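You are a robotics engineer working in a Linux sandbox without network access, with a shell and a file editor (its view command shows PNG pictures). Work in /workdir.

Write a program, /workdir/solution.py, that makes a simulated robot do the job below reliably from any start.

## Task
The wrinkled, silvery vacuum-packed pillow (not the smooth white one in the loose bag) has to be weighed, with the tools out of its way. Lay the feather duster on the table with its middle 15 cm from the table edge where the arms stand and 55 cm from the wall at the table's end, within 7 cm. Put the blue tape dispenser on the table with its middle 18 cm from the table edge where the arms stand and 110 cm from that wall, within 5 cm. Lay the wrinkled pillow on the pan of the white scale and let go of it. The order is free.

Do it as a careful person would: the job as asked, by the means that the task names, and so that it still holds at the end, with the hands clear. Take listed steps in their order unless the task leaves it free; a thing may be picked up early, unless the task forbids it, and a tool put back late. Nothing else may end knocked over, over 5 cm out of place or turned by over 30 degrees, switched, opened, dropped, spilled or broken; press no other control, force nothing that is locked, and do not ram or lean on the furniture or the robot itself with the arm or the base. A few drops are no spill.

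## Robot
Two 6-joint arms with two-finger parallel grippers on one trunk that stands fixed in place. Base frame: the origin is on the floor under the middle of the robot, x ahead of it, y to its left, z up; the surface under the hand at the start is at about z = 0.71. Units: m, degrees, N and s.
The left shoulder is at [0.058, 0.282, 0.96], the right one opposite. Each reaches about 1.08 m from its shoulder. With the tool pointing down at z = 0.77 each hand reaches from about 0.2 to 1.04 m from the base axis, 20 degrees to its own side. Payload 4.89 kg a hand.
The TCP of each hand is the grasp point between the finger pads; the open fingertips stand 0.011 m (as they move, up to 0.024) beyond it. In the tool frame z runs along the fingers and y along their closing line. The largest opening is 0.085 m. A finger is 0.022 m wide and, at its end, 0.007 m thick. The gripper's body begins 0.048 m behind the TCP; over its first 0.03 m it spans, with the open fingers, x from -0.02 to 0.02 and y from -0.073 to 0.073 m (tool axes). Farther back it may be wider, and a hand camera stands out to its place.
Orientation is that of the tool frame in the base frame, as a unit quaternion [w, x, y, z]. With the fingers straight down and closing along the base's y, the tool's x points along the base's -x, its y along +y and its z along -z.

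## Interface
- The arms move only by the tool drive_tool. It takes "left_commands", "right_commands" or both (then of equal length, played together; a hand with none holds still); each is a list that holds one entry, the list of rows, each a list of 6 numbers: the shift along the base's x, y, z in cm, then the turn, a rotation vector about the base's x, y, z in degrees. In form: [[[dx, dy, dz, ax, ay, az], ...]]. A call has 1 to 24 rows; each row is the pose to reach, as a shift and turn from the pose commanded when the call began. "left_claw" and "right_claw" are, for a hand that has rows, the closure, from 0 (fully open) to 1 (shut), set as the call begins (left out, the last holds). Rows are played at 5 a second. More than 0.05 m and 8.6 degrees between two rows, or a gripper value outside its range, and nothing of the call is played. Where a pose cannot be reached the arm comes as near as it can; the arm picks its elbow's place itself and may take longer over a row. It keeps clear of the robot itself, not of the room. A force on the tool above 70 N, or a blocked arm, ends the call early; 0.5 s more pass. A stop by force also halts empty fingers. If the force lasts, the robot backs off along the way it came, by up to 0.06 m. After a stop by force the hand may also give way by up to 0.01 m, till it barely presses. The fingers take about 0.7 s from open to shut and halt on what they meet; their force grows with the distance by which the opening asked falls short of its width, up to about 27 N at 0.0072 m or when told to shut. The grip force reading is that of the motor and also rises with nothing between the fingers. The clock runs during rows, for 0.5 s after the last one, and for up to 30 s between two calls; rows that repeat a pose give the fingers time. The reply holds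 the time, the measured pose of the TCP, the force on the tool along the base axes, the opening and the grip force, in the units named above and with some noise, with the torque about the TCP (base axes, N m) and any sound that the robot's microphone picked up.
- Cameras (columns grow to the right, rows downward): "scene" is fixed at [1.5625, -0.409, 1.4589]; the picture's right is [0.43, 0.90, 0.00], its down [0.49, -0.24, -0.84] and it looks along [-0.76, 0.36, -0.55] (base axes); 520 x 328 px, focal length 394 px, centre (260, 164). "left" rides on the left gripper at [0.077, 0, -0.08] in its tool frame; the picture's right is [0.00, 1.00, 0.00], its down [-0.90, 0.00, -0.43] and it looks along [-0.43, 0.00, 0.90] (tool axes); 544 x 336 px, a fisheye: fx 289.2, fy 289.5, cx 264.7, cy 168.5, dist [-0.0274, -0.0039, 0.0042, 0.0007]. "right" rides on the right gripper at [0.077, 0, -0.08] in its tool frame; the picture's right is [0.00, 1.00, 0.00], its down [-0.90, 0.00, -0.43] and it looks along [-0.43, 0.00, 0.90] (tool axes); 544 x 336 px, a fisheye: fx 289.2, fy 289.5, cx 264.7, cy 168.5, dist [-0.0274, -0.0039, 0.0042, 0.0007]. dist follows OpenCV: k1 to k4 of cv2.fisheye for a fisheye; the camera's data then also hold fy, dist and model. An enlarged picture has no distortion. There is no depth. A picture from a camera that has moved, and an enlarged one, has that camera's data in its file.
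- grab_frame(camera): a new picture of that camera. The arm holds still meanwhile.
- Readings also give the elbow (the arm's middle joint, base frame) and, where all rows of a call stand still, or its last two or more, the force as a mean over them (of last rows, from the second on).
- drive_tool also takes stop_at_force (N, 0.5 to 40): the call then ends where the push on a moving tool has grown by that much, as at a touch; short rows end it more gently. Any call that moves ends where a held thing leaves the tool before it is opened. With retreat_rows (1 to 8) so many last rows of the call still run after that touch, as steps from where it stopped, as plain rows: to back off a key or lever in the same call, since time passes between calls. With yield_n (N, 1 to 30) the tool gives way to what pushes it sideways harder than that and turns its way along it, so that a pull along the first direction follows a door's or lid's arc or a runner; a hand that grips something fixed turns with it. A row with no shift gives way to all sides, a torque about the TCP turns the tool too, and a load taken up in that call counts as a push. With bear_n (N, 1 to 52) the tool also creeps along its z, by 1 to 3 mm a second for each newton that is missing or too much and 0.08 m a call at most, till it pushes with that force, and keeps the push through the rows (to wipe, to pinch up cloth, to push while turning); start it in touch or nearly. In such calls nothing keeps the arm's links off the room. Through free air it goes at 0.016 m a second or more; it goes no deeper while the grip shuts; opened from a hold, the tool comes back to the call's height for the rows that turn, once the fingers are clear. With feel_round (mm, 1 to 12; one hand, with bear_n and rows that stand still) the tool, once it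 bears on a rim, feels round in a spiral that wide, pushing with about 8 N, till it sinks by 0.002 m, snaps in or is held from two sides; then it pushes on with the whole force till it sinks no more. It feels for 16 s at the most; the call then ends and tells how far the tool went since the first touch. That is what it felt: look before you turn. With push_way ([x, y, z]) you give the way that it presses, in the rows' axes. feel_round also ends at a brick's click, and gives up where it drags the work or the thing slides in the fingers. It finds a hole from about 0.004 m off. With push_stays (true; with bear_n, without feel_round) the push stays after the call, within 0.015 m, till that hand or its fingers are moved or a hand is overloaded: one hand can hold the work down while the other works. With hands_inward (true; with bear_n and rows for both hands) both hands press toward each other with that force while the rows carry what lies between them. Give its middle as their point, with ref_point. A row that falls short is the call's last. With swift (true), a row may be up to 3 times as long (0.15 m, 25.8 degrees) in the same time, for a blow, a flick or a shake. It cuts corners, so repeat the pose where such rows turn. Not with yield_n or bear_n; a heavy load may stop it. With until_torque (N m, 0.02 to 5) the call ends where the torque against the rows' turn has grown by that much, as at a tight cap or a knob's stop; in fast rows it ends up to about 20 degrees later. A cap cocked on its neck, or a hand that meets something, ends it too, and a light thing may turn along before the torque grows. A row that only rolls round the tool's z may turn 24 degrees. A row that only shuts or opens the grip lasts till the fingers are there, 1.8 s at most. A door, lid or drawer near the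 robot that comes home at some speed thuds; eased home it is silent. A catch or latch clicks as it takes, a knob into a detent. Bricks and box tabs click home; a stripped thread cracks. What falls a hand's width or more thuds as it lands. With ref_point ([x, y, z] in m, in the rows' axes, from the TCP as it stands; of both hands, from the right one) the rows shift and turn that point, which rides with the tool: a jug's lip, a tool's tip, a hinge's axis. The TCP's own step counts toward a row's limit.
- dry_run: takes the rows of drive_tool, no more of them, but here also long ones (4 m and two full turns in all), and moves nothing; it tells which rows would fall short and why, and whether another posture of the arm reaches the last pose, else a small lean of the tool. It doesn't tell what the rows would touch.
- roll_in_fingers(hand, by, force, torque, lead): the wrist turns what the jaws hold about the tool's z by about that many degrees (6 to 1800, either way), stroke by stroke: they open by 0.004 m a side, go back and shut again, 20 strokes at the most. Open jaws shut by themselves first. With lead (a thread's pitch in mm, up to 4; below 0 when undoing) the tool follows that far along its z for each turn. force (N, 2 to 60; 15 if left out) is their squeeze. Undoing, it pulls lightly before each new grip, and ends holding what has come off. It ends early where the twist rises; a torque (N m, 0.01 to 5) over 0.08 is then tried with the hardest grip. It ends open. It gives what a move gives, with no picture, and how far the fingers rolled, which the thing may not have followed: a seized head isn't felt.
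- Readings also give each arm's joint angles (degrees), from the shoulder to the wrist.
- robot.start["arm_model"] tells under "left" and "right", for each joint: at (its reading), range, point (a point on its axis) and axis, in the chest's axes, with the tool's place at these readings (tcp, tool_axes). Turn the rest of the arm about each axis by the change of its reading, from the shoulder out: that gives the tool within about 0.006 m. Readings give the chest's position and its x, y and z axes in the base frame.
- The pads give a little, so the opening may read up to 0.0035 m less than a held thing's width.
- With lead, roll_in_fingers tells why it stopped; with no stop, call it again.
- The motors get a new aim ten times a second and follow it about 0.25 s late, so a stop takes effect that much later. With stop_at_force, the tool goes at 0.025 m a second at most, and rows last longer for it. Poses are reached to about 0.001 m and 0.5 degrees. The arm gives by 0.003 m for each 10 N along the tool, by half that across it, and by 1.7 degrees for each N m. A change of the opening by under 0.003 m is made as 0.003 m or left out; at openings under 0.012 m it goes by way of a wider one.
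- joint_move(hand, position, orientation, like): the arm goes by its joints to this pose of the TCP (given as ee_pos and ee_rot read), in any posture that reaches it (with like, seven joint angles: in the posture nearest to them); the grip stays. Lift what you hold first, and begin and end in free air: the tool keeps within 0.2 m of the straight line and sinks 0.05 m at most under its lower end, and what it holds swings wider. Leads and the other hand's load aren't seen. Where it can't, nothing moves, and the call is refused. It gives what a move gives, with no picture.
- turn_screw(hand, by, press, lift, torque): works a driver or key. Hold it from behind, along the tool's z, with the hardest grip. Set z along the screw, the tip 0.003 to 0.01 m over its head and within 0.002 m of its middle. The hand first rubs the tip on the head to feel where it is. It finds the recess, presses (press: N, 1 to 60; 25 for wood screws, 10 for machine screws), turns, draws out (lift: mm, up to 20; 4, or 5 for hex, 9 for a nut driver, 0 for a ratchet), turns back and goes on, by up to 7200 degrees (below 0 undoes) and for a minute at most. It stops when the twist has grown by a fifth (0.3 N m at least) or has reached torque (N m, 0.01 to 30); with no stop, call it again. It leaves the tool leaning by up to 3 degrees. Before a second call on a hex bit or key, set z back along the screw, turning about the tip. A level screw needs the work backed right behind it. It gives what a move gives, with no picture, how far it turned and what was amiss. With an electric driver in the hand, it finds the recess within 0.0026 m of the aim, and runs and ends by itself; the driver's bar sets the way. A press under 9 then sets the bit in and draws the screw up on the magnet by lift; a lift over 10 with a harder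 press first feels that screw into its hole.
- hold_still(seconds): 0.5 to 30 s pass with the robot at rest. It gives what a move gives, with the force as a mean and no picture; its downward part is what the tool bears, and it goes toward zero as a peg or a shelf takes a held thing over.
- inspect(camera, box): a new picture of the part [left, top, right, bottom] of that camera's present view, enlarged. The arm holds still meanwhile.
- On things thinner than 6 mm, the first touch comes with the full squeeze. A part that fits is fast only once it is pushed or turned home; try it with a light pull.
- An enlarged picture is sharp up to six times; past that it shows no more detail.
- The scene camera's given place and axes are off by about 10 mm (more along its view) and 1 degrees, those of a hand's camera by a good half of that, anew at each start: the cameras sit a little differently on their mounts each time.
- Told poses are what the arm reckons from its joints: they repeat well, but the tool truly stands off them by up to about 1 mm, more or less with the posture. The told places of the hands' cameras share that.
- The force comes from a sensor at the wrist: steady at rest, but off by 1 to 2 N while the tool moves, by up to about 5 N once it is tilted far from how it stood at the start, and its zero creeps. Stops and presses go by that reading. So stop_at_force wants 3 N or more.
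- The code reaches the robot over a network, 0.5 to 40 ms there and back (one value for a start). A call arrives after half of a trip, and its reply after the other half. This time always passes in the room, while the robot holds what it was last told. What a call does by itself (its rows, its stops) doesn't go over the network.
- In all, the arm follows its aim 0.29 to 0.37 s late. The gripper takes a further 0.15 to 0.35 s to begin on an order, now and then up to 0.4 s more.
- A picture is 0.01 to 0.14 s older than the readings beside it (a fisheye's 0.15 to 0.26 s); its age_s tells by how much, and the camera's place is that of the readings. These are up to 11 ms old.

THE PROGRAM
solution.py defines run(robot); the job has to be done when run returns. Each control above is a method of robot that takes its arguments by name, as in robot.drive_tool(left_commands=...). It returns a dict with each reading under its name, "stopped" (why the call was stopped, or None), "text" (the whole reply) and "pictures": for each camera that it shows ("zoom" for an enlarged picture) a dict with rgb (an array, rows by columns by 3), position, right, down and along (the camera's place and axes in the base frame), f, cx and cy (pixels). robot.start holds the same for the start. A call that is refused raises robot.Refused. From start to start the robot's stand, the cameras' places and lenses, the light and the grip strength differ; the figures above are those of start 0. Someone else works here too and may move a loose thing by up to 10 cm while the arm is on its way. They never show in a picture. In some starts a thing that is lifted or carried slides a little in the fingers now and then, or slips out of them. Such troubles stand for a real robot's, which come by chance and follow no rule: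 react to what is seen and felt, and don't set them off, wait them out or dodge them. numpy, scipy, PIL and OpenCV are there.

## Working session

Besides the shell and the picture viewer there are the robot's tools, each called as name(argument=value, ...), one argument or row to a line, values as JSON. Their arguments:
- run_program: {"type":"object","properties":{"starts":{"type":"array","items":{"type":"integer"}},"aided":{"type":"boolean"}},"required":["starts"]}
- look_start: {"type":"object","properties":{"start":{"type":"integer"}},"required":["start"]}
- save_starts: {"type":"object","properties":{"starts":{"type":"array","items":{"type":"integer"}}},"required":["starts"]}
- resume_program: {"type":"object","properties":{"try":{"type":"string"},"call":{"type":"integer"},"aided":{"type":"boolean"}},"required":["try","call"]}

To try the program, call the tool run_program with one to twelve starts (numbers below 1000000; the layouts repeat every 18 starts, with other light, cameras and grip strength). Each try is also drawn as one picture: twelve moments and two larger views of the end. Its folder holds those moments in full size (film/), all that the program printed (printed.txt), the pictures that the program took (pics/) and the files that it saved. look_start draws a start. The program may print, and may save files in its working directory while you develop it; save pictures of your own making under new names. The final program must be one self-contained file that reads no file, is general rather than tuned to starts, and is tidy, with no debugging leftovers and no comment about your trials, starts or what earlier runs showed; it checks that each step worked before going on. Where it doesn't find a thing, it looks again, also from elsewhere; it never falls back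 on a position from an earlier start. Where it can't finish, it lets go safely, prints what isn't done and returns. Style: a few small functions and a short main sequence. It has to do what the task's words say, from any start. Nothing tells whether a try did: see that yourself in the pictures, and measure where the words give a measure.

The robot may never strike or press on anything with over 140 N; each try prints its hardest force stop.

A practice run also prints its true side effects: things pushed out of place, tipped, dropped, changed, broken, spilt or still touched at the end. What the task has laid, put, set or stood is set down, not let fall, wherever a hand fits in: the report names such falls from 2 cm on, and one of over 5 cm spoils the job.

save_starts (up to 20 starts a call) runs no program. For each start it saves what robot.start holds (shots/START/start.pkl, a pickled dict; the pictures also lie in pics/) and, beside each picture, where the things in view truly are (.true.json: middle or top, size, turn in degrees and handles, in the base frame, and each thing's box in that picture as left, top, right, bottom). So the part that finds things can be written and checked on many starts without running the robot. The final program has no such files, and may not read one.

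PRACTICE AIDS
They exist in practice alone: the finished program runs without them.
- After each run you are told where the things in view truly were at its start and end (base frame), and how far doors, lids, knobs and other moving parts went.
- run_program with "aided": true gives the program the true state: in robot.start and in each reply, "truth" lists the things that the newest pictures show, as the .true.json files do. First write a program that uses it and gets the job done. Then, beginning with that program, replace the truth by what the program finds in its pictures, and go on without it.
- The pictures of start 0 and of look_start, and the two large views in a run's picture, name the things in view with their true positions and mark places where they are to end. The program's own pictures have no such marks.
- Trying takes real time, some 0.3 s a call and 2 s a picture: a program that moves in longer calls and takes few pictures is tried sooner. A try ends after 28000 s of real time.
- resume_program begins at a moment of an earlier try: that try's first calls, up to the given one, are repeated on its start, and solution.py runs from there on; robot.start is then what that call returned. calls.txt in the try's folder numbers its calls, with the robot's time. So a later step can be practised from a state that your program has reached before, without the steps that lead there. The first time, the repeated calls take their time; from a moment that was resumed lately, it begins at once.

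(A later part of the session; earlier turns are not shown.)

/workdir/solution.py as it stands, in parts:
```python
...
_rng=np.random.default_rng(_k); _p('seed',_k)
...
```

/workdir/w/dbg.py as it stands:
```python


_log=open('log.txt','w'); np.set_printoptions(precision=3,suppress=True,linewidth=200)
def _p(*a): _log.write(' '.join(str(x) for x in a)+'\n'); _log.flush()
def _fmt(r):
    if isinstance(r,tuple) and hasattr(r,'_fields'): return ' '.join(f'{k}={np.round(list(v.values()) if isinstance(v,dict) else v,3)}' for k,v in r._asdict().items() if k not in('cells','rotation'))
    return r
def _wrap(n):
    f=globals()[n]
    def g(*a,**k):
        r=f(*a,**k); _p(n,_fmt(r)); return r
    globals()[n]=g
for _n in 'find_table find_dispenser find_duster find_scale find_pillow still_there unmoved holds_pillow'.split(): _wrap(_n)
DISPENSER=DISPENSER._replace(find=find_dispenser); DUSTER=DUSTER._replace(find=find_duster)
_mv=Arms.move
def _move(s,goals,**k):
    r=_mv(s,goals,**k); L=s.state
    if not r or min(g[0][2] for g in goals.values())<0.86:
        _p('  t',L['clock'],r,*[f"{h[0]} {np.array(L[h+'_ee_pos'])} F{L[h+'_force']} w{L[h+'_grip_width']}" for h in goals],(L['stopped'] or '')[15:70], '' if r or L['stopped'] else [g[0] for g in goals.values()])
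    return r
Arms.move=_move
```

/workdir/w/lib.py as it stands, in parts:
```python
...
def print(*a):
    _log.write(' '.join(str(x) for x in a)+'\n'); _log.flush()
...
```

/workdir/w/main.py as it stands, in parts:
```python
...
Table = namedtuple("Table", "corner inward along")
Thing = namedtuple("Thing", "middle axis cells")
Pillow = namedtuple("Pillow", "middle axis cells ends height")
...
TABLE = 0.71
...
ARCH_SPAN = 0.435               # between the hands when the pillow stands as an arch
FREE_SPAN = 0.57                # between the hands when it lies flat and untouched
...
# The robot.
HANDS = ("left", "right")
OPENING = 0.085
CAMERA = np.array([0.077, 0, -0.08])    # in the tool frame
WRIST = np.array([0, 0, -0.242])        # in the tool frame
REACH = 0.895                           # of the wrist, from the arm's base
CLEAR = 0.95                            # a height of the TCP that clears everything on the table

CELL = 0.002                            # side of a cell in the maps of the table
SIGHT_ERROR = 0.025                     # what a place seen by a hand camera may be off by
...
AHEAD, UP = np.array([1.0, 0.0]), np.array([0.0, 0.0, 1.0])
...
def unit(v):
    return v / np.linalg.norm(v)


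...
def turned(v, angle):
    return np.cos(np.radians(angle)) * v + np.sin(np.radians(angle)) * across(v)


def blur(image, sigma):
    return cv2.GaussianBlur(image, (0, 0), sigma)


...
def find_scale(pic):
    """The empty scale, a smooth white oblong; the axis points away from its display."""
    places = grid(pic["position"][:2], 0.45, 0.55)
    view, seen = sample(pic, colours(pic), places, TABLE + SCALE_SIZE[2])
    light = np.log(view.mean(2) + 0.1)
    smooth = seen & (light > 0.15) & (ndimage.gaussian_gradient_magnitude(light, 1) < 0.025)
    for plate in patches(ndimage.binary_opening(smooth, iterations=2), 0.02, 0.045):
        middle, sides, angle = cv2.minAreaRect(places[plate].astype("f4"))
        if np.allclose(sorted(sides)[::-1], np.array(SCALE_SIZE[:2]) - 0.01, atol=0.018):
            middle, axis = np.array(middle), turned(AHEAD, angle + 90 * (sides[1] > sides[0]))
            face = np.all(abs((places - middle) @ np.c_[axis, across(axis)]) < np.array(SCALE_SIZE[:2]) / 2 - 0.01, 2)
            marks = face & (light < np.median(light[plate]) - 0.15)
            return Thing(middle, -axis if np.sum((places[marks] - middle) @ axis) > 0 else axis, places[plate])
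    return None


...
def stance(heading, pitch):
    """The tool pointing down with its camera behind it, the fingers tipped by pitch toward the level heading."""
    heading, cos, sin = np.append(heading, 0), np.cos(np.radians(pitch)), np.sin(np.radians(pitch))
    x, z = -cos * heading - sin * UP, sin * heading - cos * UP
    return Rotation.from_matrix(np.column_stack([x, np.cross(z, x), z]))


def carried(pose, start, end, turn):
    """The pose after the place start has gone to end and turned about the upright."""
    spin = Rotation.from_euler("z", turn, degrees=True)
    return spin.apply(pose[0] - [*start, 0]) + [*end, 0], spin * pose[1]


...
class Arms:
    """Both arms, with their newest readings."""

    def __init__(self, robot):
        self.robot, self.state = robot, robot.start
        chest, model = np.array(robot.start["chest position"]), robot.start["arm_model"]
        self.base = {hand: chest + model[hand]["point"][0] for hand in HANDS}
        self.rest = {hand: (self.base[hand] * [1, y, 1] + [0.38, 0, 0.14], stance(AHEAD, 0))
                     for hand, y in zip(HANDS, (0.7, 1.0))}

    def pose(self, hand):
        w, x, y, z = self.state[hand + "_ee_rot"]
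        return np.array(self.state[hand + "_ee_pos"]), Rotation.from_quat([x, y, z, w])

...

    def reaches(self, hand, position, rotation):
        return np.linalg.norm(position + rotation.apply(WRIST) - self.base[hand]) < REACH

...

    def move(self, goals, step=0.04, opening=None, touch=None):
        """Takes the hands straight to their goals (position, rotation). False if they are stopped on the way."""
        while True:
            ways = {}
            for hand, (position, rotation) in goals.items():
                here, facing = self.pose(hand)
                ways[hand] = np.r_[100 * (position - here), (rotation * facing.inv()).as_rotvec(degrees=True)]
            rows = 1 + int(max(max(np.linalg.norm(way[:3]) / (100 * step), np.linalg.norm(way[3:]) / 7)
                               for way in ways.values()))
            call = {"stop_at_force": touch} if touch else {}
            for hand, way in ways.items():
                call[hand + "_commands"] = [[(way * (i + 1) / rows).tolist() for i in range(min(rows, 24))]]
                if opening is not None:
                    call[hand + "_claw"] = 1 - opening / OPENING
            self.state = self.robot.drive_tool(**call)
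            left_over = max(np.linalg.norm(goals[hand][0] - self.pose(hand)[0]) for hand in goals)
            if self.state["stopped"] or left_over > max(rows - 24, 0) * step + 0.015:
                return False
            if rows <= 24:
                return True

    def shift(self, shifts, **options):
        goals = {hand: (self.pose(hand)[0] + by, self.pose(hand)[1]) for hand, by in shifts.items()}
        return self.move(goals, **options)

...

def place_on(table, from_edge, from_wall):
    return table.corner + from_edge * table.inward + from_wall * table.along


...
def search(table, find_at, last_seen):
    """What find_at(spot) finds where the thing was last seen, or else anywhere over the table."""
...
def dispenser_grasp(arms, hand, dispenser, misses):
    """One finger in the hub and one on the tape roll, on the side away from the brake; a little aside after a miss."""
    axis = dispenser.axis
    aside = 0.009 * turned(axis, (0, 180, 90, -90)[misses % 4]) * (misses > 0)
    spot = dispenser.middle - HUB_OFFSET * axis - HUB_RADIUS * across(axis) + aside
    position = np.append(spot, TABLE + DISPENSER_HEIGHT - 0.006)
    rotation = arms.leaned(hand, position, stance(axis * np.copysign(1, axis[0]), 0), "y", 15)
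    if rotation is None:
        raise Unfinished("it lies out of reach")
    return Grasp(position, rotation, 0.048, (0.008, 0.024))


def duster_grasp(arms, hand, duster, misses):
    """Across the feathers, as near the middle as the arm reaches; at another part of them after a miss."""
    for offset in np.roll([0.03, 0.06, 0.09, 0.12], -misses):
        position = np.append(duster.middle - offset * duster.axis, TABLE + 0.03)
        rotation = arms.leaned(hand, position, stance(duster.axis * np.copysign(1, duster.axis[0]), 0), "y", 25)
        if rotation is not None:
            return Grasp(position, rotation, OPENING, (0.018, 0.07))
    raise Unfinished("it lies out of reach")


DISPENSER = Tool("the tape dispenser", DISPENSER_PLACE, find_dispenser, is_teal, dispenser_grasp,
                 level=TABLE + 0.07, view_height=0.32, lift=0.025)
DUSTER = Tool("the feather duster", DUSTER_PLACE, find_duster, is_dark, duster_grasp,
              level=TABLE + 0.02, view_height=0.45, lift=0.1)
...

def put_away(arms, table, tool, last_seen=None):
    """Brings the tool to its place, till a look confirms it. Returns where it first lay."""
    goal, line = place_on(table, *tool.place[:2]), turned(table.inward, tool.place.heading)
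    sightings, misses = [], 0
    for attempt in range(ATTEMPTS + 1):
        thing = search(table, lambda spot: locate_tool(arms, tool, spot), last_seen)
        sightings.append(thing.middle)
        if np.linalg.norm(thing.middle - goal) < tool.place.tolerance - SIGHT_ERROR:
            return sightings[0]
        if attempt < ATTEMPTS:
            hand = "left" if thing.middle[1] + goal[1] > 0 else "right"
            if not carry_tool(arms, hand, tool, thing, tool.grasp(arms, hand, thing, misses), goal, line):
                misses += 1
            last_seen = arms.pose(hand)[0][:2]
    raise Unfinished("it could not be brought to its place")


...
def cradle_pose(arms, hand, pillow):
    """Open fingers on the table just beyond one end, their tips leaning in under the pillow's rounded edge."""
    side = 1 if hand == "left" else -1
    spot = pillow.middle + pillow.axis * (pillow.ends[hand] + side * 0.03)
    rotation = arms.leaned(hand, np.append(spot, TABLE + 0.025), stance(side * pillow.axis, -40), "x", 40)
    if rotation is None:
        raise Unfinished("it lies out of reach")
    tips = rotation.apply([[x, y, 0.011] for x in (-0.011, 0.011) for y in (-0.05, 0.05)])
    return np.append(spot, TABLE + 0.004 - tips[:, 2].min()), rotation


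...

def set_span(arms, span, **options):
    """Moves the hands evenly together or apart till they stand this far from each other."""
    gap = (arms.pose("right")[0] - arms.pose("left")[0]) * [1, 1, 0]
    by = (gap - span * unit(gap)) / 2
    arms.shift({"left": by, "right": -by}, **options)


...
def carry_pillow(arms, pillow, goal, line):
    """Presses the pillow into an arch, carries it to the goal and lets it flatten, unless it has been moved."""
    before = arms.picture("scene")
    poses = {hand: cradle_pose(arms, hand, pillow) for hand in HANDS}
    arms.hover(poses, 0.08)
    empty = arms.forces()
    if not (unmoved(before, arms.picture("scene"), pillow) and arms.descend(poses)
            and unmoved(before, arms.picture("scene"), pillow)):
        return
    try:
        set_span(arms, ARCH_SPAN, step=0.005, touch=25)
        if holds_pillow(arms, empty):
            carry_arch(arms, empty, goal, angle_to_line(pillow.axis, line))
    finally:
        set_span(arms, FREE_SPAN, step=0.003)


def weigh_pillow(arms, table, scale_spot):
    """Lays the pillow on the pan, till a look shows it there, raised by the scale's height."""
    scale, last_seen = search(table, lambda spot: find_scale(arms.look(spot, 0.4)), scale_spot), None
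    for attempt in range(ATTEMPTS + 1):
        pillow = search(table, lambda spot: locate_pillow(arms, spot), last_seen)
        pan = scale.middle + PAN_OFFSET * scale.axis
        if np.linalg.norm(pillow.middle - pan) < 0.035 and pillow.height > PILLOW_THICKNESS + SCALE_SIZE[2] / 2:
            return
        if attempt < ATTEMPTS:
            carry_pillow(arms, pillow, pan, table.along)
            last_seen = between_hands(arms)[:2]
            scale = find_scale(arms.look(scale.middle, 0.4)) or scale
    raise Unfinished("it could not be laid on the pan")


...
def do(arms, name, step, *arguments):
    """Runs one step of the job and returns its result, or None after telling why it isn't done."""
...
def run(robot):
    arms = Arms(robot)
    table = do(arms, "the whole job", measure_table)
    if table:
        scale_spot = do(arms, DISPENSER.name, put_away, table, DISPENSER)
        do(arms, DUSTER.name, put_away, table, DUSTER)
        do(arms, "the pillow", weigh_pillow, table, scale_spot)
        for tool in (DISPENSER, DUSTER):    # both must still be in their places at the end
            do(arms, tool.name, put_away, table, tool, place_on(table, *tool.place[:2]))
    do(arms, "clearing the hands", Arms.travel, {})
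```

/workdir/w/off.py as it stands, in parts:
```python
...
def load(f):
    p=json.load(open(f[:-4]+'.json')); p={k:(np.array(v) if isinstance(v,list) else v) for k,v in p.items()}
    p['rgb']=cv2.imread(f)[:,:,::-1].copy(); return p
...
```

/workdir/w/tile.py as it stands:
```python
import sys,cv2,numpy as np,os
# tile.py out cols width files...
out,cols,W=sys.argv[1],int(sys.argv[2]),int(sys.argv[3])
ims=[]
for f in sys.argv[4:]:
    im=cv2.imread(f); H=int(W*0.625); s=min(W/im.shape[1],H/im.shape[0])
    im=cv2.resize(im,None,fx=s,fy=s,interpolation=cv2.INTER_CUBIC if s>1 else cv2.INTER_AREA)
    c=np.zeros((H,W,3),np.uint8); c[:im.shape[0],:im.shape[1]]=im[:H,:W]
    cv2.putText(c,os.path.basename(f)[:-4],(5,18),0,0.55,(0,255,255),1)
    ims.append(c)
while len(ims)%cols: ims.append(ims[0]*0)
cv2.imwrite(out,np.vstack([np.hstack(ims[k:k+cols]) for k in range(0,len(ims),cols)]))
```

```bash
cd /workdir; grep -h -E 'seed|DROP|MOVE' runs/015_*/log.txt | tr '\n' ';'; echo; echo 123; sed -n '/MOVE/,$p' runs/015_start123/log.txt | cut -c1-150 | tr -s ' ' | grep -v -E 'holds_pillow True|unmoved True|find_scale' | sed 's/ w0.08[0-9]*//g' | sed -n '7,22p'; echo 121;  sed -n '/MOVE/,$p' runs/015_start121/log.txt | cut -c1-150 | tr -s ' ' | grep -v -E 'holds_pillow True|unmoved True'| sed 's/ w0.08[0-9]*//g' | sed -n '7,24p'; grep -E 'find_scale' runs/015_start121/log.txt
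```

```text
seed 118;DROP the tape dispenser 0.79;DROP the feather duster 0.8;MOVE pillow [ 0.06 -0.07] -7;seed 119;DROP the tape dispenser 0.81;DROP the feather duster 0.64;MOVE pillow [0.06 0.07] 10;seed 120;DROP the tape dispenser 0.73;DROP the feather duster 0.1;MOVE pillow [0.07 0.  ] -7;seed 121;DROP the tape dispenser 0.56;DROP the feather duster 0.29;MOVE pillow [ 0.02 -0.1 ] 10;seed 122;DROP the tape dispenser 0.71;DROP the feather duster 0.19;MOVE pillow [0.  0.1] -4;seed 123;DROP the tape dispenser 0.6;DROP the feather duster 0.09;MOVE pillow [-0.06  0.07] -8;
123
 t 202.0 True l [0.883 0.255 0.789] F[-0.6, 7.3, -1.0] r [ 0.887 -0.185 0.791] F[-0.3, -6.1, -1.1] 
 t 204.6 True l [0.875 0.276 0.789] F[-0.1, 7.2, -1.4] r [ 0.857 -0.164 0.792] F[0.7, -5.9, -1.0] 
 t 207.7 True l [0.875 0.276 0.741] F[0.1, 7.6, -1.1] r [ 0.856 -0.165 0.745] F[-0.1, -5.6, -0.8] 
 t 212.8 True l [0.877 0.335 0.741] F[0.2, 1.2, -0.8] r [ 0.853 -0.226 0.745] F[-0.2, 0.5, 0.4] 
 t 213.7 False l [0.875 0.334 0.747] F[0.1, 1.3, -1.0] r [ 0.854 -0.227 0.756] F[-0.8, -0.1, -0.2] 2 (left hand): the arm was blocke
find_pillow middle=[0.855 0.063] axis=[0.087 0.996] ends=[ 0.255 -0.244] height=0.059
 t 235.5 False l [0.877 0.338 0.954] F[0.4, 2.1, -0.1] r [ 0.822 -0.214 0.952] F[-0.2, 1.0, 0.2] 15 (left hand): the arm was blocked
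 t 238.2 False l [0.881 0.338 0.946] F[0.6, 2.9, 0.2] r [ 0.833 -0.209 0.937] F[-0.1, 1.0, 0.3] 2 (left hand): the arm was blocked (
 t 248.0 False l [0.881 0.326 0.815] F[0.3, 1.9, -0.4] r [ 0.832 -0.209 0.807] F[-0.1, 0.3, 0.3] 15 (left hand): the arm was blocked
find_pillow middle=[0.855 0.061] axis=[0.07 0.998] ends=[ 0.255 -0.243] height=0.059
 t 269.8 False l [0.873 0.339 0.953] F[0.6, 1.3, -0.2] r [ 0.828 -0.214 0.951] F[-0.3, 0.7, 0.2] 15 (left hand): the arm was blocked
 t 272.4 False l [0.875 0.337 0.945] F[0.4, 0.6, -0.9] r [ 0.836 -0.21 0.943] F[-0.4, 0.1, 0.3] 2 (left hand): the arm was blocked;
 t 283.7 False l [0.876 0.325 0.779] F[0.0, 2.0, -0.5] r [ 0.836 -0.21 0.77 ] F[-0.2, 0.3, 0.5] 19 (left hand): the arm was blocked
find_pillow middle=[0.856 0.062] axis=[0.07 0.998] ends=[ 0.255 -0.243] height=0.058
 t 308.9 False l [0.874 0.338 0.953] F[0.5, 2.8, -0.1] r [ 0.828 -0.213 0.952] F[-1.0, 0.6, 0.7] 15 (left hand): the arm was blocked
 t 312.4 False l [0.876 0.324 0.948] F[0.6, 1.7, -0.3] r [ 0.837 -0.209 0.943] F[-0.7, 0.6, 0.4] 2 (left hand): the arm was blocked 
121
 t 190.2 False l [0.939 0.084 0.788] F[-0.7, 5.2, -0.6] r [ 1.025 -0.333 0.8 ] F[1.2, -7.0, -1.9] [array([0.938, 0.084, 0.788]), a
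 t 192.4 False l [0.936 0.072 0.787] F[-0.9, 5.4, -0.4] r [ 1.025 -0.334 0.799] F[1.0, -6.5, -1.9] [array([0.933, 0.048, 0.788]), a
 t 195.6 True l [0.937 0.071 0.742] F[-0.3, 5.5, 0.0] r [ 1.024 -0.334 0.752] F[0.9, -6.9, -2.1] 
 t 197.3 False l [0.933 0.086 0.74 ] F[0.0, 4.1, -1.0] r [ 1.024 -0.345 0.753] F[1.3, -6.5, -2.0] [array([0.92 , 0.147, 0.742]), ar
 t 198.8 False l [0.934 0.086 0.88 ] F[0.1, 4.8, -0.1] r [ 1.022 -0.345 0.872] F[1.0, -6.9, -2.3] [array([0.933, 0.086, 0.95 ]), ar
find_scale middle=[ 0.647 -0.148] axis=[-1. -0.]
find_pillow None
find_pillow None
find_pillow middle=[ 0.775 -0.021] axis=[-0.358 0.934] ends=[ 0.255 -0.249] height=0.069
find_pillow middle=[ 0.778 -0.028] axis=[-0.342 0.94 ] ends=[ 0.253 -0.246] height=0.07
 t 251.3 True l [0.682 0.238 0.809] F[1.3, -1.2, 0.9] r [ 0.873 -0.288 0.809] F[0.9, -1.6, -1.1] 
 t 257.9 False l [0.682 0.238 0.735] F[1.0, -1.9, 0.1] r [ 0.873 -0.287 0.735] F[0.7, -1.7, -1.5] 8 (left hand): the force on the to
 t 261.3 True l [0.702 0.182 0.736] F[-1.9, 6.1, -0.2] r [ 0.853 -0.231 0.735] F[3.5, -8.4, -2.6] 
 t 264.7 True l [0.701 0.181 0.795] F[-1.8, 5.2, -1.0] r [ 0.853 -0.232 0.795] F[2.9, -7.7, -3.2] 
 t 267.8 True l [0.674 0.148 0.795] F[-0.5, 5.5, -1.0] r [ 0.776 -0.28 0.795] F[2.6, -7.5, -2.4] 
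 t 270.9 True l [0.647 0.11 0.796] F[-0.3, 5.9, -0.9] r [ 0.7 -0.326 0.794] F[1.5, -7.3, -2.2] 
 t 273.9 True l [0.622 0.072 0.795] F[1.3, 6.1, -1.0] r [ 0.623 -0.368 0.796] F[0.7, -7.9, -2.3] 
 t 277.3 True l [0.622 0.072 0.747] F[1.2, 5.9, -0.1] r [ 0.623 -0.369 0.748] F[0.2, -8.1, -2.0] 
find_scale middle=[ 0.652 -0.148] axis=[1.    0.014]
find_scale middle=[ 0.647 -0.148] axis=[-1. -0.]
find_scale None
```

```bash
cd /workdir; grep -n -E ' (21[23]|190|192|188|187)\.[0-9] s' runs/015_start123/calls.txt runs/015_start121/calls.txt | cut -c1-80; ls runs/015_start123/pics/*scene.png runs/015_start121/pics/*scene.png | tr '\n' ' '; python - <<'E'
import pickle,numpy as np
np.set_printoptions(precision=3,suppress=True,linewidth=200)
S=pickle.load(open('shots/2/start.pkl','rb'))
for k,v in S['arm_model']['left'].items(): print(k,np.array(v).round(3).tolist())
E
F=$(ls runs/015_start123/pics/*scene.png); python w/tile.py w/t.png 2 700 $(echo "$F" | sed -n '4p;6p')
```

```text
runs/015_start123/calls.txt:122:122 187.0 s hold_still
runs/015_start123/calls.txt:123:123 187.0 s grab_frame
runs/015_start123/calls.txt:124:124 190.9 s drive_tool
runs/015_start123/calls.txt:125:125 190.9 s grab_frame
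runs/015_start123/calls.txt:137:137 212.8 s drive_tool
runs/015_start123/calls.txt:138:138 213.7 s drive_tool
runs/015_start121/calls.txt:118:118 187.8 s drive_tool
runs/015_start121/calls.txt:120:120 190.2 s drive_tool
runs/015_start121/calls.txt:122:122 192.4 s drive_tool
runs/015_start121/calls.txt:137:137 212.6 s hold_still
runs/015_start121/calls.txt:138:138 212.6 s grab_frame
runs/015_start121/pics/000_scene.png runs/015_start121/pics/130_scene.png runs/015_start121/pics/136_scene.png runs/015_start121/pics/138_scene.png runs/015_start121/pics/196_scene.png runs/015_start121/pics/201_scene.png runs/015_start121/pics/203_scene.png runs/015_start123/pics/000_scene.png runs/015_start123/pics/143_scene.png runs/015_start123/pics/148_scene.png runs/015_start123/pics/150_scene.png runs/015_start123/pics/179_scene.png runs/015_start123/pics/185_scene.png runs/015_start123/pics/201_scene.png runs/015_start123/pics/207_scene.png runs/015_start123/pics/223_scene.png runs/015_start123/pics/229_scene.png runs/015_start123/pics/245_scene.png runs/015_start123/pics/251_scene.png runs/015_start123/pics/267_scene.png runs/015_start123/pics/272_scene.png at [-47.31, -32.46, 0.0, 137.54, 105.09, 89.99, -47.31]
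range [[-170.0, 170.0], [-95.0, 112.0], [0.0, 0.0], [2.0, 164.0], [-66.0, 273.0], [-170.0, 170.0], [-175.0, 175.0]]
point [[0.06, 0.42, 0.0], [0.161, 0.326, 0.0], [0.161, 0.326, 0.0], [-0.09, 0.248, 0.359], [0.167, 0.526, 0.257], [0.26, 0.44, 0.257], [0.328, 0.513, 0.157]]
axis [[0.0, 0.0, -1.0], [-0.735, 0.678, 0.0], [0.0, 0.0, 0.0], [-0.735, 0.678, 0.0], [0.735, -0.678, 0.0], [0.678, 0.735, 0.0], [-0.0, 0.0, 1.0]]Traceback (most recent call last):
  File "<stdin>", line 4, in <module>
numpy._core._exceptions._UFuncOutputCastingError: Cannot cast ufunc 'multiply' output from dtype('float64') to dtype('bool') with casting rule 'same_kind'
```

View /workdir/w/t.png

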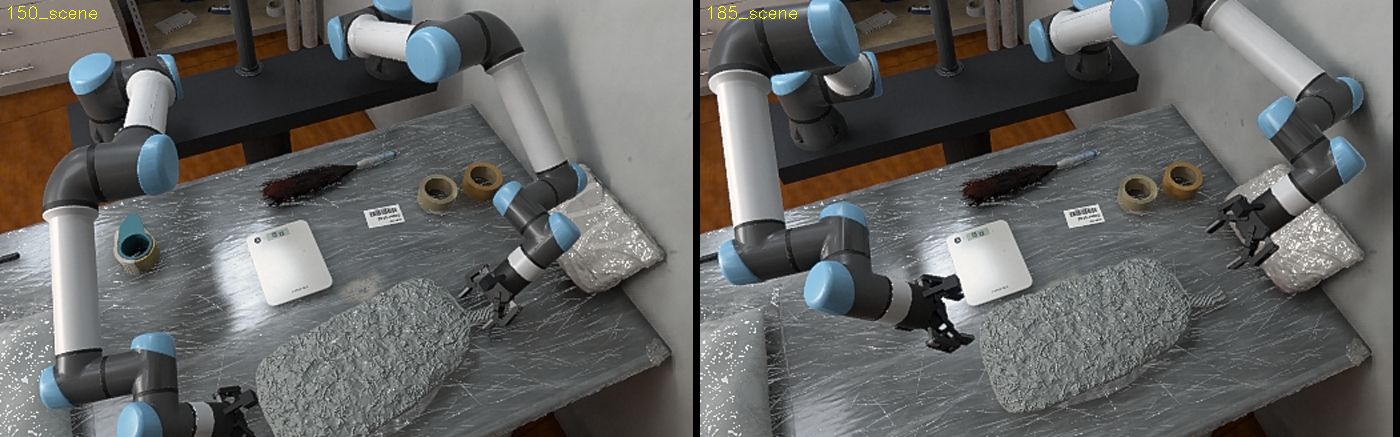

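```bash
cd /workdir; cp solution.py w/last_solution.py; cat w/main.py > solution.py; cat >> solution.py <<'E'

def run(robot):
    s=robot.start
    L=open('log.txt','w')
    print({k:s[k] for k in s if 'joint' in k or 'ee_' in k or 'elbow' in k},file=L)
    o=robot.dry_run(left_commands=[[[-0.5,-2,0,0,0,2],[-1,-4,0,0,0,4],[-1,-6,0,0,0,6]]]); print({k:v for k,v in o.items() if k!='pictures'},file=L)
    o=robot.dry_run(left_commands=[[[0,0,1,0,0,0]]]); print({k:v for k,v in o.items() if k!='pictures'},file=L)
    o=robot.drive_tool(left_commands=[[[-0.5,-2,0,0,0,2],[-1,-4,0,0,0,4]]]); print(o['text'][:900],file=L)
E
```

```text
(no output)
```

resume_program(
  try="015_start121",
  call=121,
  aided=true,
)

```text
start 121: the program ran to its end; ended at 193 s after 3 calls; force stops 0; side effects: packed pillow is still touched; picture: runs/016_start121/film.png
truly, at the start (base frame, m): feather duster middle [1.03, 0.386, 0.727], turned -170.0 degrees; packing table back strip top [0.415, -0.25, 0.71], turned 90.0 degrees; tape dispenser middle [0.636, -0.152, 0.758], turned 90.0 degrees; vacuum-packed pillow middle [0.97, -0.059, 0.74]; parcel scale pan top [0.668, -0.15, 0.728], turned -90.0 degrees; packing tape roll middle [0.6, 0.3, 0.734], turned 90.0 degrees; packing tape roll middle [0.605, 0.44, 0.734], turned 90.0 degrees; tape brake middle [0.672, -0.189, 0.758], turned to -0.0 degrees (shut 0.0, open 2.0); shipping label middle [0.6, 0.14, 0.71], turned -98.0 degrees; parcel scale tare button middle [0.564, -0.205, 0.729], slid to -0.0 (shut 0.0, open 0.002); packing tape roll middle [0.668, -0.15, 0.758], turned to 0.0 degrees (shut 0.0, open 360.0); parcel scale middle [0.65, -0.15, 0.719], turned -90.0 degrees; bag bundle middle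 [0.869, 0.548, 0.78]
truly, at the end (base frame, m): feather duster middle [0.434, 0.053, 0.727], turned -87.0 degrees; packing table back strip top [0.415, -0.25, 0.71], turned 90.0 degrees; tape dispenser middle [0.465, -0.492, 0.74], turned 87.0 degrees; vacuum-packed pillow middle [0.986, -0.138, 0.876]; parcel scale pan top [0.668, -0.15, 0.728], turned -90.0 degrees; parcel scale middle [0.65, -0.15, 0.719], turned -90.0 degrees; shipping label middle [0.6, 0.14, 0.71], turned -98.0 degrees; packing tape roll middle [0.6, 0.3, 0.734], turned 90.0 degrees; parcel scale tare button middle [0.564, -0.205, 0.729], slid to -0.0 (shut 0.0, open 0.002)
truly, parts that move: tape brake turns from 0 (shut) to 2 (open) degrees: -0 at the start, -0 to -0 on the way, -0 at the end; parcel scale tare button slides from 0 (shut) to 2 (open) mm: -0 at the start, -0 to -0 on the way, -0 at the end; packing tape roll turns from 0 (shut) to 360 (open) degrees: 0 at the start, 0 to 0 on the way, 0 at the end; packing tape roll turns from 0 (shut) to 360 (open) degrees: -2.6 at the start, -2.6 to -2.6 on the way, -2.6 at the end; packing tape roll turns from 0 (shut) to 360 (open) degrees: -2.6 at the start, -2.6 to -2.6 on the way, -2.6 at the end; packing tape roll turns from 0 (shut) to 360 (open) degrees: -14.5 at the start, -14.5 to -14.5 on the way, -14.5 at the end; packing tape roll turns from 0 (shut) to 360 (open) degrees: -13.4 at the start, -13.4 to -13.4 on the way, -13.4 at the end; packing tape roll turns from 0 (shut) to 360 (open) degrees: -13.3 at the start, -13.3 to -13.3 on the way, -13.3 at the end
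```

```bash
cd /workdir; cat $(ls -d runs/016*)/log.txt | cut -c1-1200
```

```text
{'left_ee_pos': [0.9381, 0.0842, 0.7879], 'left_ee_rot': [0.216, 0.735, -0.587, 0.263], 'left_joint angles': [3.4, 69.5, 0.0, 44.1, 126.1, 51.9, 110.5], 'left_elbow': [0.4569, 0.389, 1.1092], 'right_ee_pos': [1.0249, -0.3322, 0.7996], 'right_ee_rot': [-0.17, 0.631, 0.686, 0.32], 'right_joint angles': [-12.7, 87.6, 0.0, 2.7, 92.1, 47.5, 73.2], 'right_elbow': [0.476, -0.5062, 0.977]}
{'stopped': None, 'text': 'every row is in reach', 'every row is in reach': '', 'truth': [{'name': 'feather duster', 'centre': [0.434, 0.053, 0.727], 'size': [0.427, 0.086, 0.046], 'yaw': -87.0, 'tilt': 2, 'foot_top_z': [0.696, 0.758]}, {'name': 'packing table back strip', 'top': [0.415, -0.25, 0.71], 'size': [1.4, 0.23], 'yaw': 90.0}, {'name': 'tape dispenser', 'centre': [0.465, -0.492, 0.74], 'size': [0.078, 0.139, 0.06], 'yaw': 87.0, 'tilt': 0, 'foot_top_z': [0.71, 0.77]}, {'name': 'vacuum-packed pillow', 'centre': [0.99, -0.118, 0.86], 'corners': [[0.832, 0.043, 0.823], [0.939, -0.339, 0.818], [1.145, -0.283, 0.808], [0.949, 0.161, 0.721]], 'top_z': 0.934}, {'name': 'parcel scale pan', 'top': [0.668, -0.15, 0.728], 'size': [0.146, 0.14], 'yaw': -90.0}, {'name': 'shipping label', 'centre': [0.6, 0.14, 0.71], 'size': [0.1, 0.06, 0.0], 'yaw': -98.0, 'tilt': 0, 'foot_top_z': [0.71, 0.71]}, {'name': 'parcel scale', 'centre': [0.65, -0.15, 0.719], 'size': [0.17, 0.22, 0.018], 'yaw': -90.0, 'tilt': 0, 'foot_top_z': [0.71, 0.728]}, {'name': 'packing tape roll', 'centre': [0.6, 0.3, 0.734], 'size': [0.104, 0.104, 0.048], 'yaw': 90.0, 'tilt': 0, 'foot_top_z': [0.71, 0.758]}]}
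{'stopped': None, 'text': 'every row is in reach', 'every row is in reach': '', 'truth': [{'name': 'feather duster', 'centre': [0.434, 0.053, 0.727], 'size': [0.427, 0.086, 0.046], 'yaw': -87.0, 'tilt': 2, 'foot_top_z': [0.696, 0.758]}, {'name': 'packing table back strip', 'top': [0.415, -0.25, 0.71], 'size': [1.4, 0.23], 'yaw': 90.0}, {'name': 'tape dispenser', 'centre': [0.465, -0.492, 0.74], 'size': [0.078, 0.139, 0.06], 'yaw': 87.0, 'tilt': 0, 'foot_top_z': [0.71, 0.77]}, {'name': 'vacuum-packed pillow', 'centre': [0.99, -0.118, 0.86], 'corners': [[0.832, 0.043, 0.823], [0.939, -0.339, 0.818], [1.145, -0.283, 0.808], [0.949, 0.161, 0.721]], 'top_z': 0.934}, {'name': 'parcel scale pan', 'top': [0.668, -0.15, 0.728], 'size': [0.146, 0.14], 'yaw': -90.0}, {'name': 'shipping label', 'centre': [0.6, 0.14, 0.71], 'size': [0.1, 0.06, 0.0], 'yaw': -98.0, 'tilt': 0, 'foot_top_z': [0.71, 0.71]}, {'name': 'parcel scale', 'centre': [0.65, -0.15, 0.719], 'size': [0.17, 0.22, 0.018], 'yaw': -90.0, 'tilt': 0, 'foot_top_z': [0.71, 0.728]}, {'name': 'packing tape roll', 'centre': [0.6, 0.3, 0.734], 'size': [0.104, 0.104, 0.048], 'yaw': 90.0, 'tilt': 0, 'foot_top_z': [0.71, 0.758]}]}
clock: 192.7
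left_ee_pos: [0.9282, 0.0436, 0.787]
left_ee_rot: [0.207, 0.754, -0.56, 0.273]
left_force: [0.4, 5.5, -0.2]
left_ft_torque: [0.05, 0.23, -0.2]
left_grip_width: 0.0853
left_grasp_force: 1.5
left_joint angles: [6.3, 69.0, 0.0, 47.0, 133.9, 53.5, 119.2]
left_elbow: [0.453, 0.3689, 1.113]
right_ee_pos: [1.0248, -0.3324, 0.7994]
right_ee_rot: [-0.172, 0.631, 0.686, 0.32]
right_force: [1.1, -6.3, -2.1]
right_ft_torque: [0.11, -0.11, -0.01]
right_grip_width: 0.0856
right_grasp_force: 0.9
right_joint angles: [-12.7, 88.0, 0.0, 2.0, 91.7, 47.5, 73.2]
right_elbow: [0.4761, -0.507, 0.9752]
left joints allow a turn about the tool's z of: [290.0, -50.0]
chest position: [-0.0002, -0.0002, 0.9599]
chest axes: [[1.0, -0.0001, -0.0001], [0.0001, 1.0, 0.0], [0.0001, 0.0, 1.0]]
```

```bash
cd /workdir; python - <<'E'
s=open('w/main.py').read()
def rep(a,b):
    global s
    assert s.count(a)==1,(s.count(a),a); s=s.replace(a,b)
rep('''HANDS = ("left", "right")
''','''HANDS = ("left", "right")
SIDE = {"left": 1, "right": -1}
''')
rep('''WRIST = np.array([0, 0, -0.242])        # in the tool frame
REACH = 0.895                           # of the wrist, from the arm's base
''','''WRIST = np.array([0, 0, -0.242])        # in the tool frame
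WRIST_LINKS = (0.134, 0.1)              # from the forearm's end: inward, then on to the wrist
REACH = 0.805                           # of the forearm's end, from the arm's base
WALL_GAP = 0.095                        # that the forearm's end keeps, with its housing
''')
rep('''        self.robot, self.state = robot, robot.start
''','''        self.robot, self.state, self.table = robot, robot.start, None
''')
i=s.index('    def reaches(self'); j=s.index('    def move(self')
s=s[:i]+'''    def forearm_end(self, hand, position, rotation):
        wrist, (inward, onward) = position + rotation.apply(WRIST), WRIST_LINKS
        way = (wrist - self.base[hand])[:2]
        swing = np.degrees(np.arcsin(min(inward / np.linalg.norm(way), 1)))
        leftward = np.append(turned(unit(way), 90 + SIDE[hand] * swing), 0)
        return wrist - onward * unit(np.cross(rotation.apply(UP), leftward)) + SIDE[hand] * inward * leftward

    def reaches(self, hand, position, rotation):
        """Whether the arm gets to this pose and stays off the wall."""
        end = self.forearm_end(hand, position, rotation)
        off_wall = (end[:2] - self.table.corner) @ self.table.along > WALL_GAP
        return off_wall and np.linalg.norm(end - self.base[hand]) < REACH

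    def leaned(self, hand, position, rotation, limits):
        """The rotation, leaned about the tool's x and y just enough to come down on the position; None if too much."""
        leans = [(x, y) for x in np.linspace(-1, 1, 21) for y in np.linspace(-1, 1, 21)]
        for lean in sorted(leans, key=np.linalg.norm):
            trial = rotation * Rotation.from_euler("XY", np.multiply(lean, limits), degrees=True)
            if all(self.reaches(hand, np.append(position[:2], z), trial) for z in (position[2], CLEAR)):
                return trial
        return None

'''+s[j:]
rep('''axis[0]), 0), "y", 15)''','''axis[0]), 0), (10, 15))''')
rep('''duster.axis[0]), 0), "y", 25)''','''duster.axis[0]), 0), (25, 30))''')
rep('''    side = 1 if hand == "left" else -1
    spot = pillow.middle + pillow.axis * (pillow.ends[hand] + side * 0.03)
    rotation = arms.leaned(hand, np.append(spot, TABLE + 0.025), stance(side * pillow.axis, -40), "x", 40)
''','''    spot = pillow.middle + pillow.axis * (pillow.ends[hand] + SIDE[hand] * 0.03)
    rotation = arms.leaned(hand, np.append(spot, TABLE + 0.025), stance(SIDE[hand] * pillow.axis, -40), (50, 30))
''')
rep('''def set_span(arms, span, **options):
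    """Moves the hands evenly together or apart till they stand this far from each other."""
    gap = (arms.pose("right")[0] - arms.pose("left")[0]) * [1, 1, 0]
    by = (gap - span * unit(gap)) / 2
    arms.shift({"left": by, "right": -by}, **options)
''','''def set_span(arms, span, hands, **options):
    """Moves these hands evenly inward or outward till the two stand this far apart. False if they are stopped."""
    gap = (arms.pose("right")[0] - arms.pose("left")[0]) * [1, 1, 0]
    return arms.shift({hand: SIDE[hand] * (gap - span * unit(gap)) / len(hands) for hand in hands}, **options)
''')
rep("set_span(arms, ARCH_SPAN, step","set_span(arms, ARCH_SPAN, HANDS, step")
rep('''        set_span(arms, FREE_SPAN, step=0.003)
''','''        for hands in (HANDS, ["right"], ["left"]):
            if set_span(arms, FREE_SPAN, hands, step=0.003):
                break
''')
rep('''            marks = face & (light < np.median(light[plate]) - 0.15)
            return Thing(middle, -axis if np.sum((places[marks] - middle) @ axis) > 0 else axis, places[plate])
''','''            button = places[face][blur(light, 1.5)[face].argmin()]
            return Thing(middle, axis * np.copysign(1, (middle - button) @ axis), places[plate])
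''')
rep("the axis points away from its display.","the axis points away from its display and black button.")
# the table lives with the arms
rep('''def place_on(table, from_edge, from_wall):''','''def place_on(table, from_edge, from_wall):''')
rep('''    table = do(arms, "the whole job", measure_table)
    if table:
        scale_spot = do(arms, DISPENSER.name, put_away, table, DISPENSER)
        do(arms, DUSTER.name, put_away, table, DUSTER)
        do(arms, "the pillow", weigh_pillow, table, scale_spot)
        for tool in (DISPENSER, DUSTER):    # both must still be in their places at the end
            do(arms, tool.name, put_away, table, tool, place_on(table, *tool.place[:2]))
''','''    arms.table = do(arms, "the whole job", measure_table)
    if arms.table:
        scale_spot = do(arms, DISPENSER.name, put_away, DISPENSER)
        do(arms, DUSTER.name, put_away, DUSTER)
        do(arms, "the pillow", weigh_pillow, scale_spot)
        for tool in (DISPENSER, DUSTER):    # both must still be in their places at the end
            do(arms, tool.name, put_away, tool, place_on(arms.table, *tool.place[:2]))
''')
rep('''def put_away(arms, table, tool, last_seen=None):''','''def put_away(arms, tool, last_seen=None):''')
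rep('''place_on(table, *tool.place[:2]), turned(table.inward, tool.place.heading)''','''place_on(arms.table, *tool.place[:2]), turned(arms.table.inward, tool.place.heading)''')
rep('''search(table, lambda spot: locate_tool''','''search(arms.table, lambda spot: locate_tool''')
rep('''def weigh_pillow(arms, table, scale_spot):''','''def weigh_pillow(arms, scale_spot):''')
rep('''search(table, lambda spot: find_scale''','''search(arms.table, lambda spot: find_scale''')
rep('''search(table, lambda spot: locate_pillow''','''search(arms.table, lambda spot: locate_pillow''')
rep('''carry_pillow(arms, pillow, pan, table.along)''','''carry_pillow(arms, pillow, pan, arms.table.along)''')
rep('''"""Both arms, with their newest readings."""''','''"""Both arms, with their newest readings and the table that they work at."""''')
open('w/main.py','w').write(s)
E
cat > w/t10.py <<'E'
import sys,pickle,time; sys.path.insert(0,'w')
from main import *; from off import *
np.set_printoptions(precision=3,suppress=True,linewidth=200)
class R: start=pickle.load(open('shots/2/start.pkl','rb'))
A=Arms(R); A.table=Table(np.array([0.285,0.6]),AHEAD,np.array([0,-1.]))
def q(w,x,y,z): return Rotation.from_quat([x,y,z,w])
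for h,p,r,e in (('left',[0.9381,0.0842,0.7879],q(0.216,0.735,-0.587,0.263),44.1),('right',[1.0249,-0.3322,0.7996],q(-0.17,0.631,0.686,0.32),2.7),('left',*A.pose('left'),137.54),('right',*A.pose('right'),R.start['right_joint angles'][3])):
    print(h,np.linalg.norm(A.forearm_end(h,np.array(p),r)-A.base[h]).round(4),np.sqrt(.425**2+.392**2+2*.425*.392*np.cos(np.radians(e))).round(4))
for d in ((0,0),(.05,0),(.1,0),(.14,0),(0,.05),(0,.1),(.12,.07),(-.06,.07),(.12,-.07)):
    pl=Pillow(np.array([0.925,-0.07])+d,turned(AHEAD,95),None,{'left':.26,'right':-.245},.06); o=[]
    for h in HANDS:
        try:
            t=time.time(); p,r=cradle_pose(A,h,pl); o.append((stance(SIDE[h]*pl.axis,-40).inv()*r).as_euler('XYZ',degrees=True)[:2].round())
        except Unfinished: o.append(None)
    print('pillow',d,o,round(time.time()-t,2))
for d in ((0,0),(.05,0),(.1,0),(.15,0),(0,.05),(0.05,.1),(-.1,.05)):
    th=Thing(np.array([0.98,0.386])+d,turned(AHEAD,10),None); g=duster_grasp(A,'left',th,0)
    print('duster',d,g.position,(stance(th.axis,0).inv()*g.rotation).as_euler('XYZ',degrees=True)[:2].round())
n=0
for f in sorted(glob.glob('runs/01[1-5]*/pics/*right.png')+glob.glob('runs/01[1-5]*/pics/*left.png')):
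    j=json.load(open(f[:-4]+'.json'))
    if abs(j['position'][2]-1.11)<0.004:
        sc=find_scale(load(f))
        if sc: n+=1
        if sc and sc.axis[0]<0.99: print(f,sc[:2])
print(n,'scales')
E
python w/t10.py;  awk 'length>120{print FILENAME": "FNR": "length}' w/main.py
```

```text
left 0.7576 0.7573
right 0.8166 0.8168
left 0.2972 0.2974
right 0.5576 0.5577
pillow (0, 0) [array([-0.,  0.]), array([-5.,  0.])] 0.0
pillow (0.05, 0) [array([-0.,  0.]), array([-15.,   0.])] 0.0
pillow (0.1, 0) [array([10.,  0.]), array([-30.,   0.])] 0.02
pillow (0.14, 0) [array([20.,  0.]), array([-40.,  -9.])] 0.03
pillow (0, 0.05) [array([ -0., -12.]), array([-5.,  0.])] 0.0
pillow (0, 0.1) [array([  5., -24.]), array([-5.,  0.])] 0.0
pillow (0.12, 0.07) [array([ 15., -15.]), array([-35.,   0.])] 0.02
pillow (-0.06, 0.07) [array([ 10., -15.]), array([-0.,  0.])] 0.0
pillow (0.12, -0.07) [array([15.,  0.]), array([-35.,   0.])] 0.02
duster (0, 0) [0.95  0.381 0.74 ] [-0. -3.]
duster (0.05, 0) [1.    0.381 0.74 ] [  0. -15.]
duster (0.1, 0) [1.05  0.381 0.74 ] [  0. -27.]
duster (0.15, 0) [1.041 0.37  0.74 ] [ -0. -24.]
duster (0, 0.05) [0.95  0.431 0.74 ] [-12.  -6.]
duster (0.05, 0.1) [1.    0.481 0.74 ] [-23. -18.]
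duster (-0.1, 0.05) [0.85  0.431 0.74 ] [-10.  -9.]
35 scales
```

```bash
cd /workdir; cat > w/fault.py <<'E'

# ---- fault harness (development only)
import os,re
_k=int(re.search(r'start(\d+)',os.getcwd()).group(1)); _rng=np.random.default_rng(_k); _n={}
_ct=carry_tool
def carry_tool(arms,hand,tool,thing,grasp,goal,line):
    n=_n[tool.name]=_n.get(tool.name,0)+1
    if tool is DUSTER and n==1:
        d=np.array([[0.0,0.04],[0.05,0.03],[-0.09,0.03],[0.07,-0.02]][_k%4]); _p('MOVE duster',d)
        return _ct(arms,hand,tool,thing,grasp,thing.middle+d,thing.axis)
    if n==1+(tool is DUSTER):
        d=turned(AHEAD,_rng.uniform(0,360))*_rng.uniform(0.015,0.08); _p('STALE',tool.name,d)
        thing=thing._replace(middle=thing.middle+d,cells=thing.cells+d); grasp=tool.grasp(arms,hand,thing,0)
    r=_ct(arms,hand,tool,thing,grasp,goal,line); _p('carry_tool',r); return r
_cp=carry_pillow
def carry_pillow(arms,pillow,goal,line):
    if 'p' in _n: return _cp(arms,pillow,goal,line)
    _n['p']=1; d=np.array([[0.0,0.09],[0.0,-0.1],[-0.05,0.08],[0.04,0.08]][_k%4]); t=_rng.uniform(-8,8)
    _p('MOVE pillow',d,round(t))
    # reach the displaced place with the leans that it needs
    there=pillow._replace(middle=pillow.middle+d,axis=turned(pillow.axis,t)); cp=cradle_pose
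    def pose(arms,hand,pl):
        p,r=cp(arms,hand,there); return carried((p,r),there.middle,pl.middle,-t) if hand=='left' else cp(arms,hand,pl)
    globals()['cradle_pose']=pose; _cp(arms,pillow,there.middle,there.axis); globals()['cradle_pose']=cp
E
cat w/main.py w/dbg.py w/fault.py > solution.py
```

```text
(no output)
```

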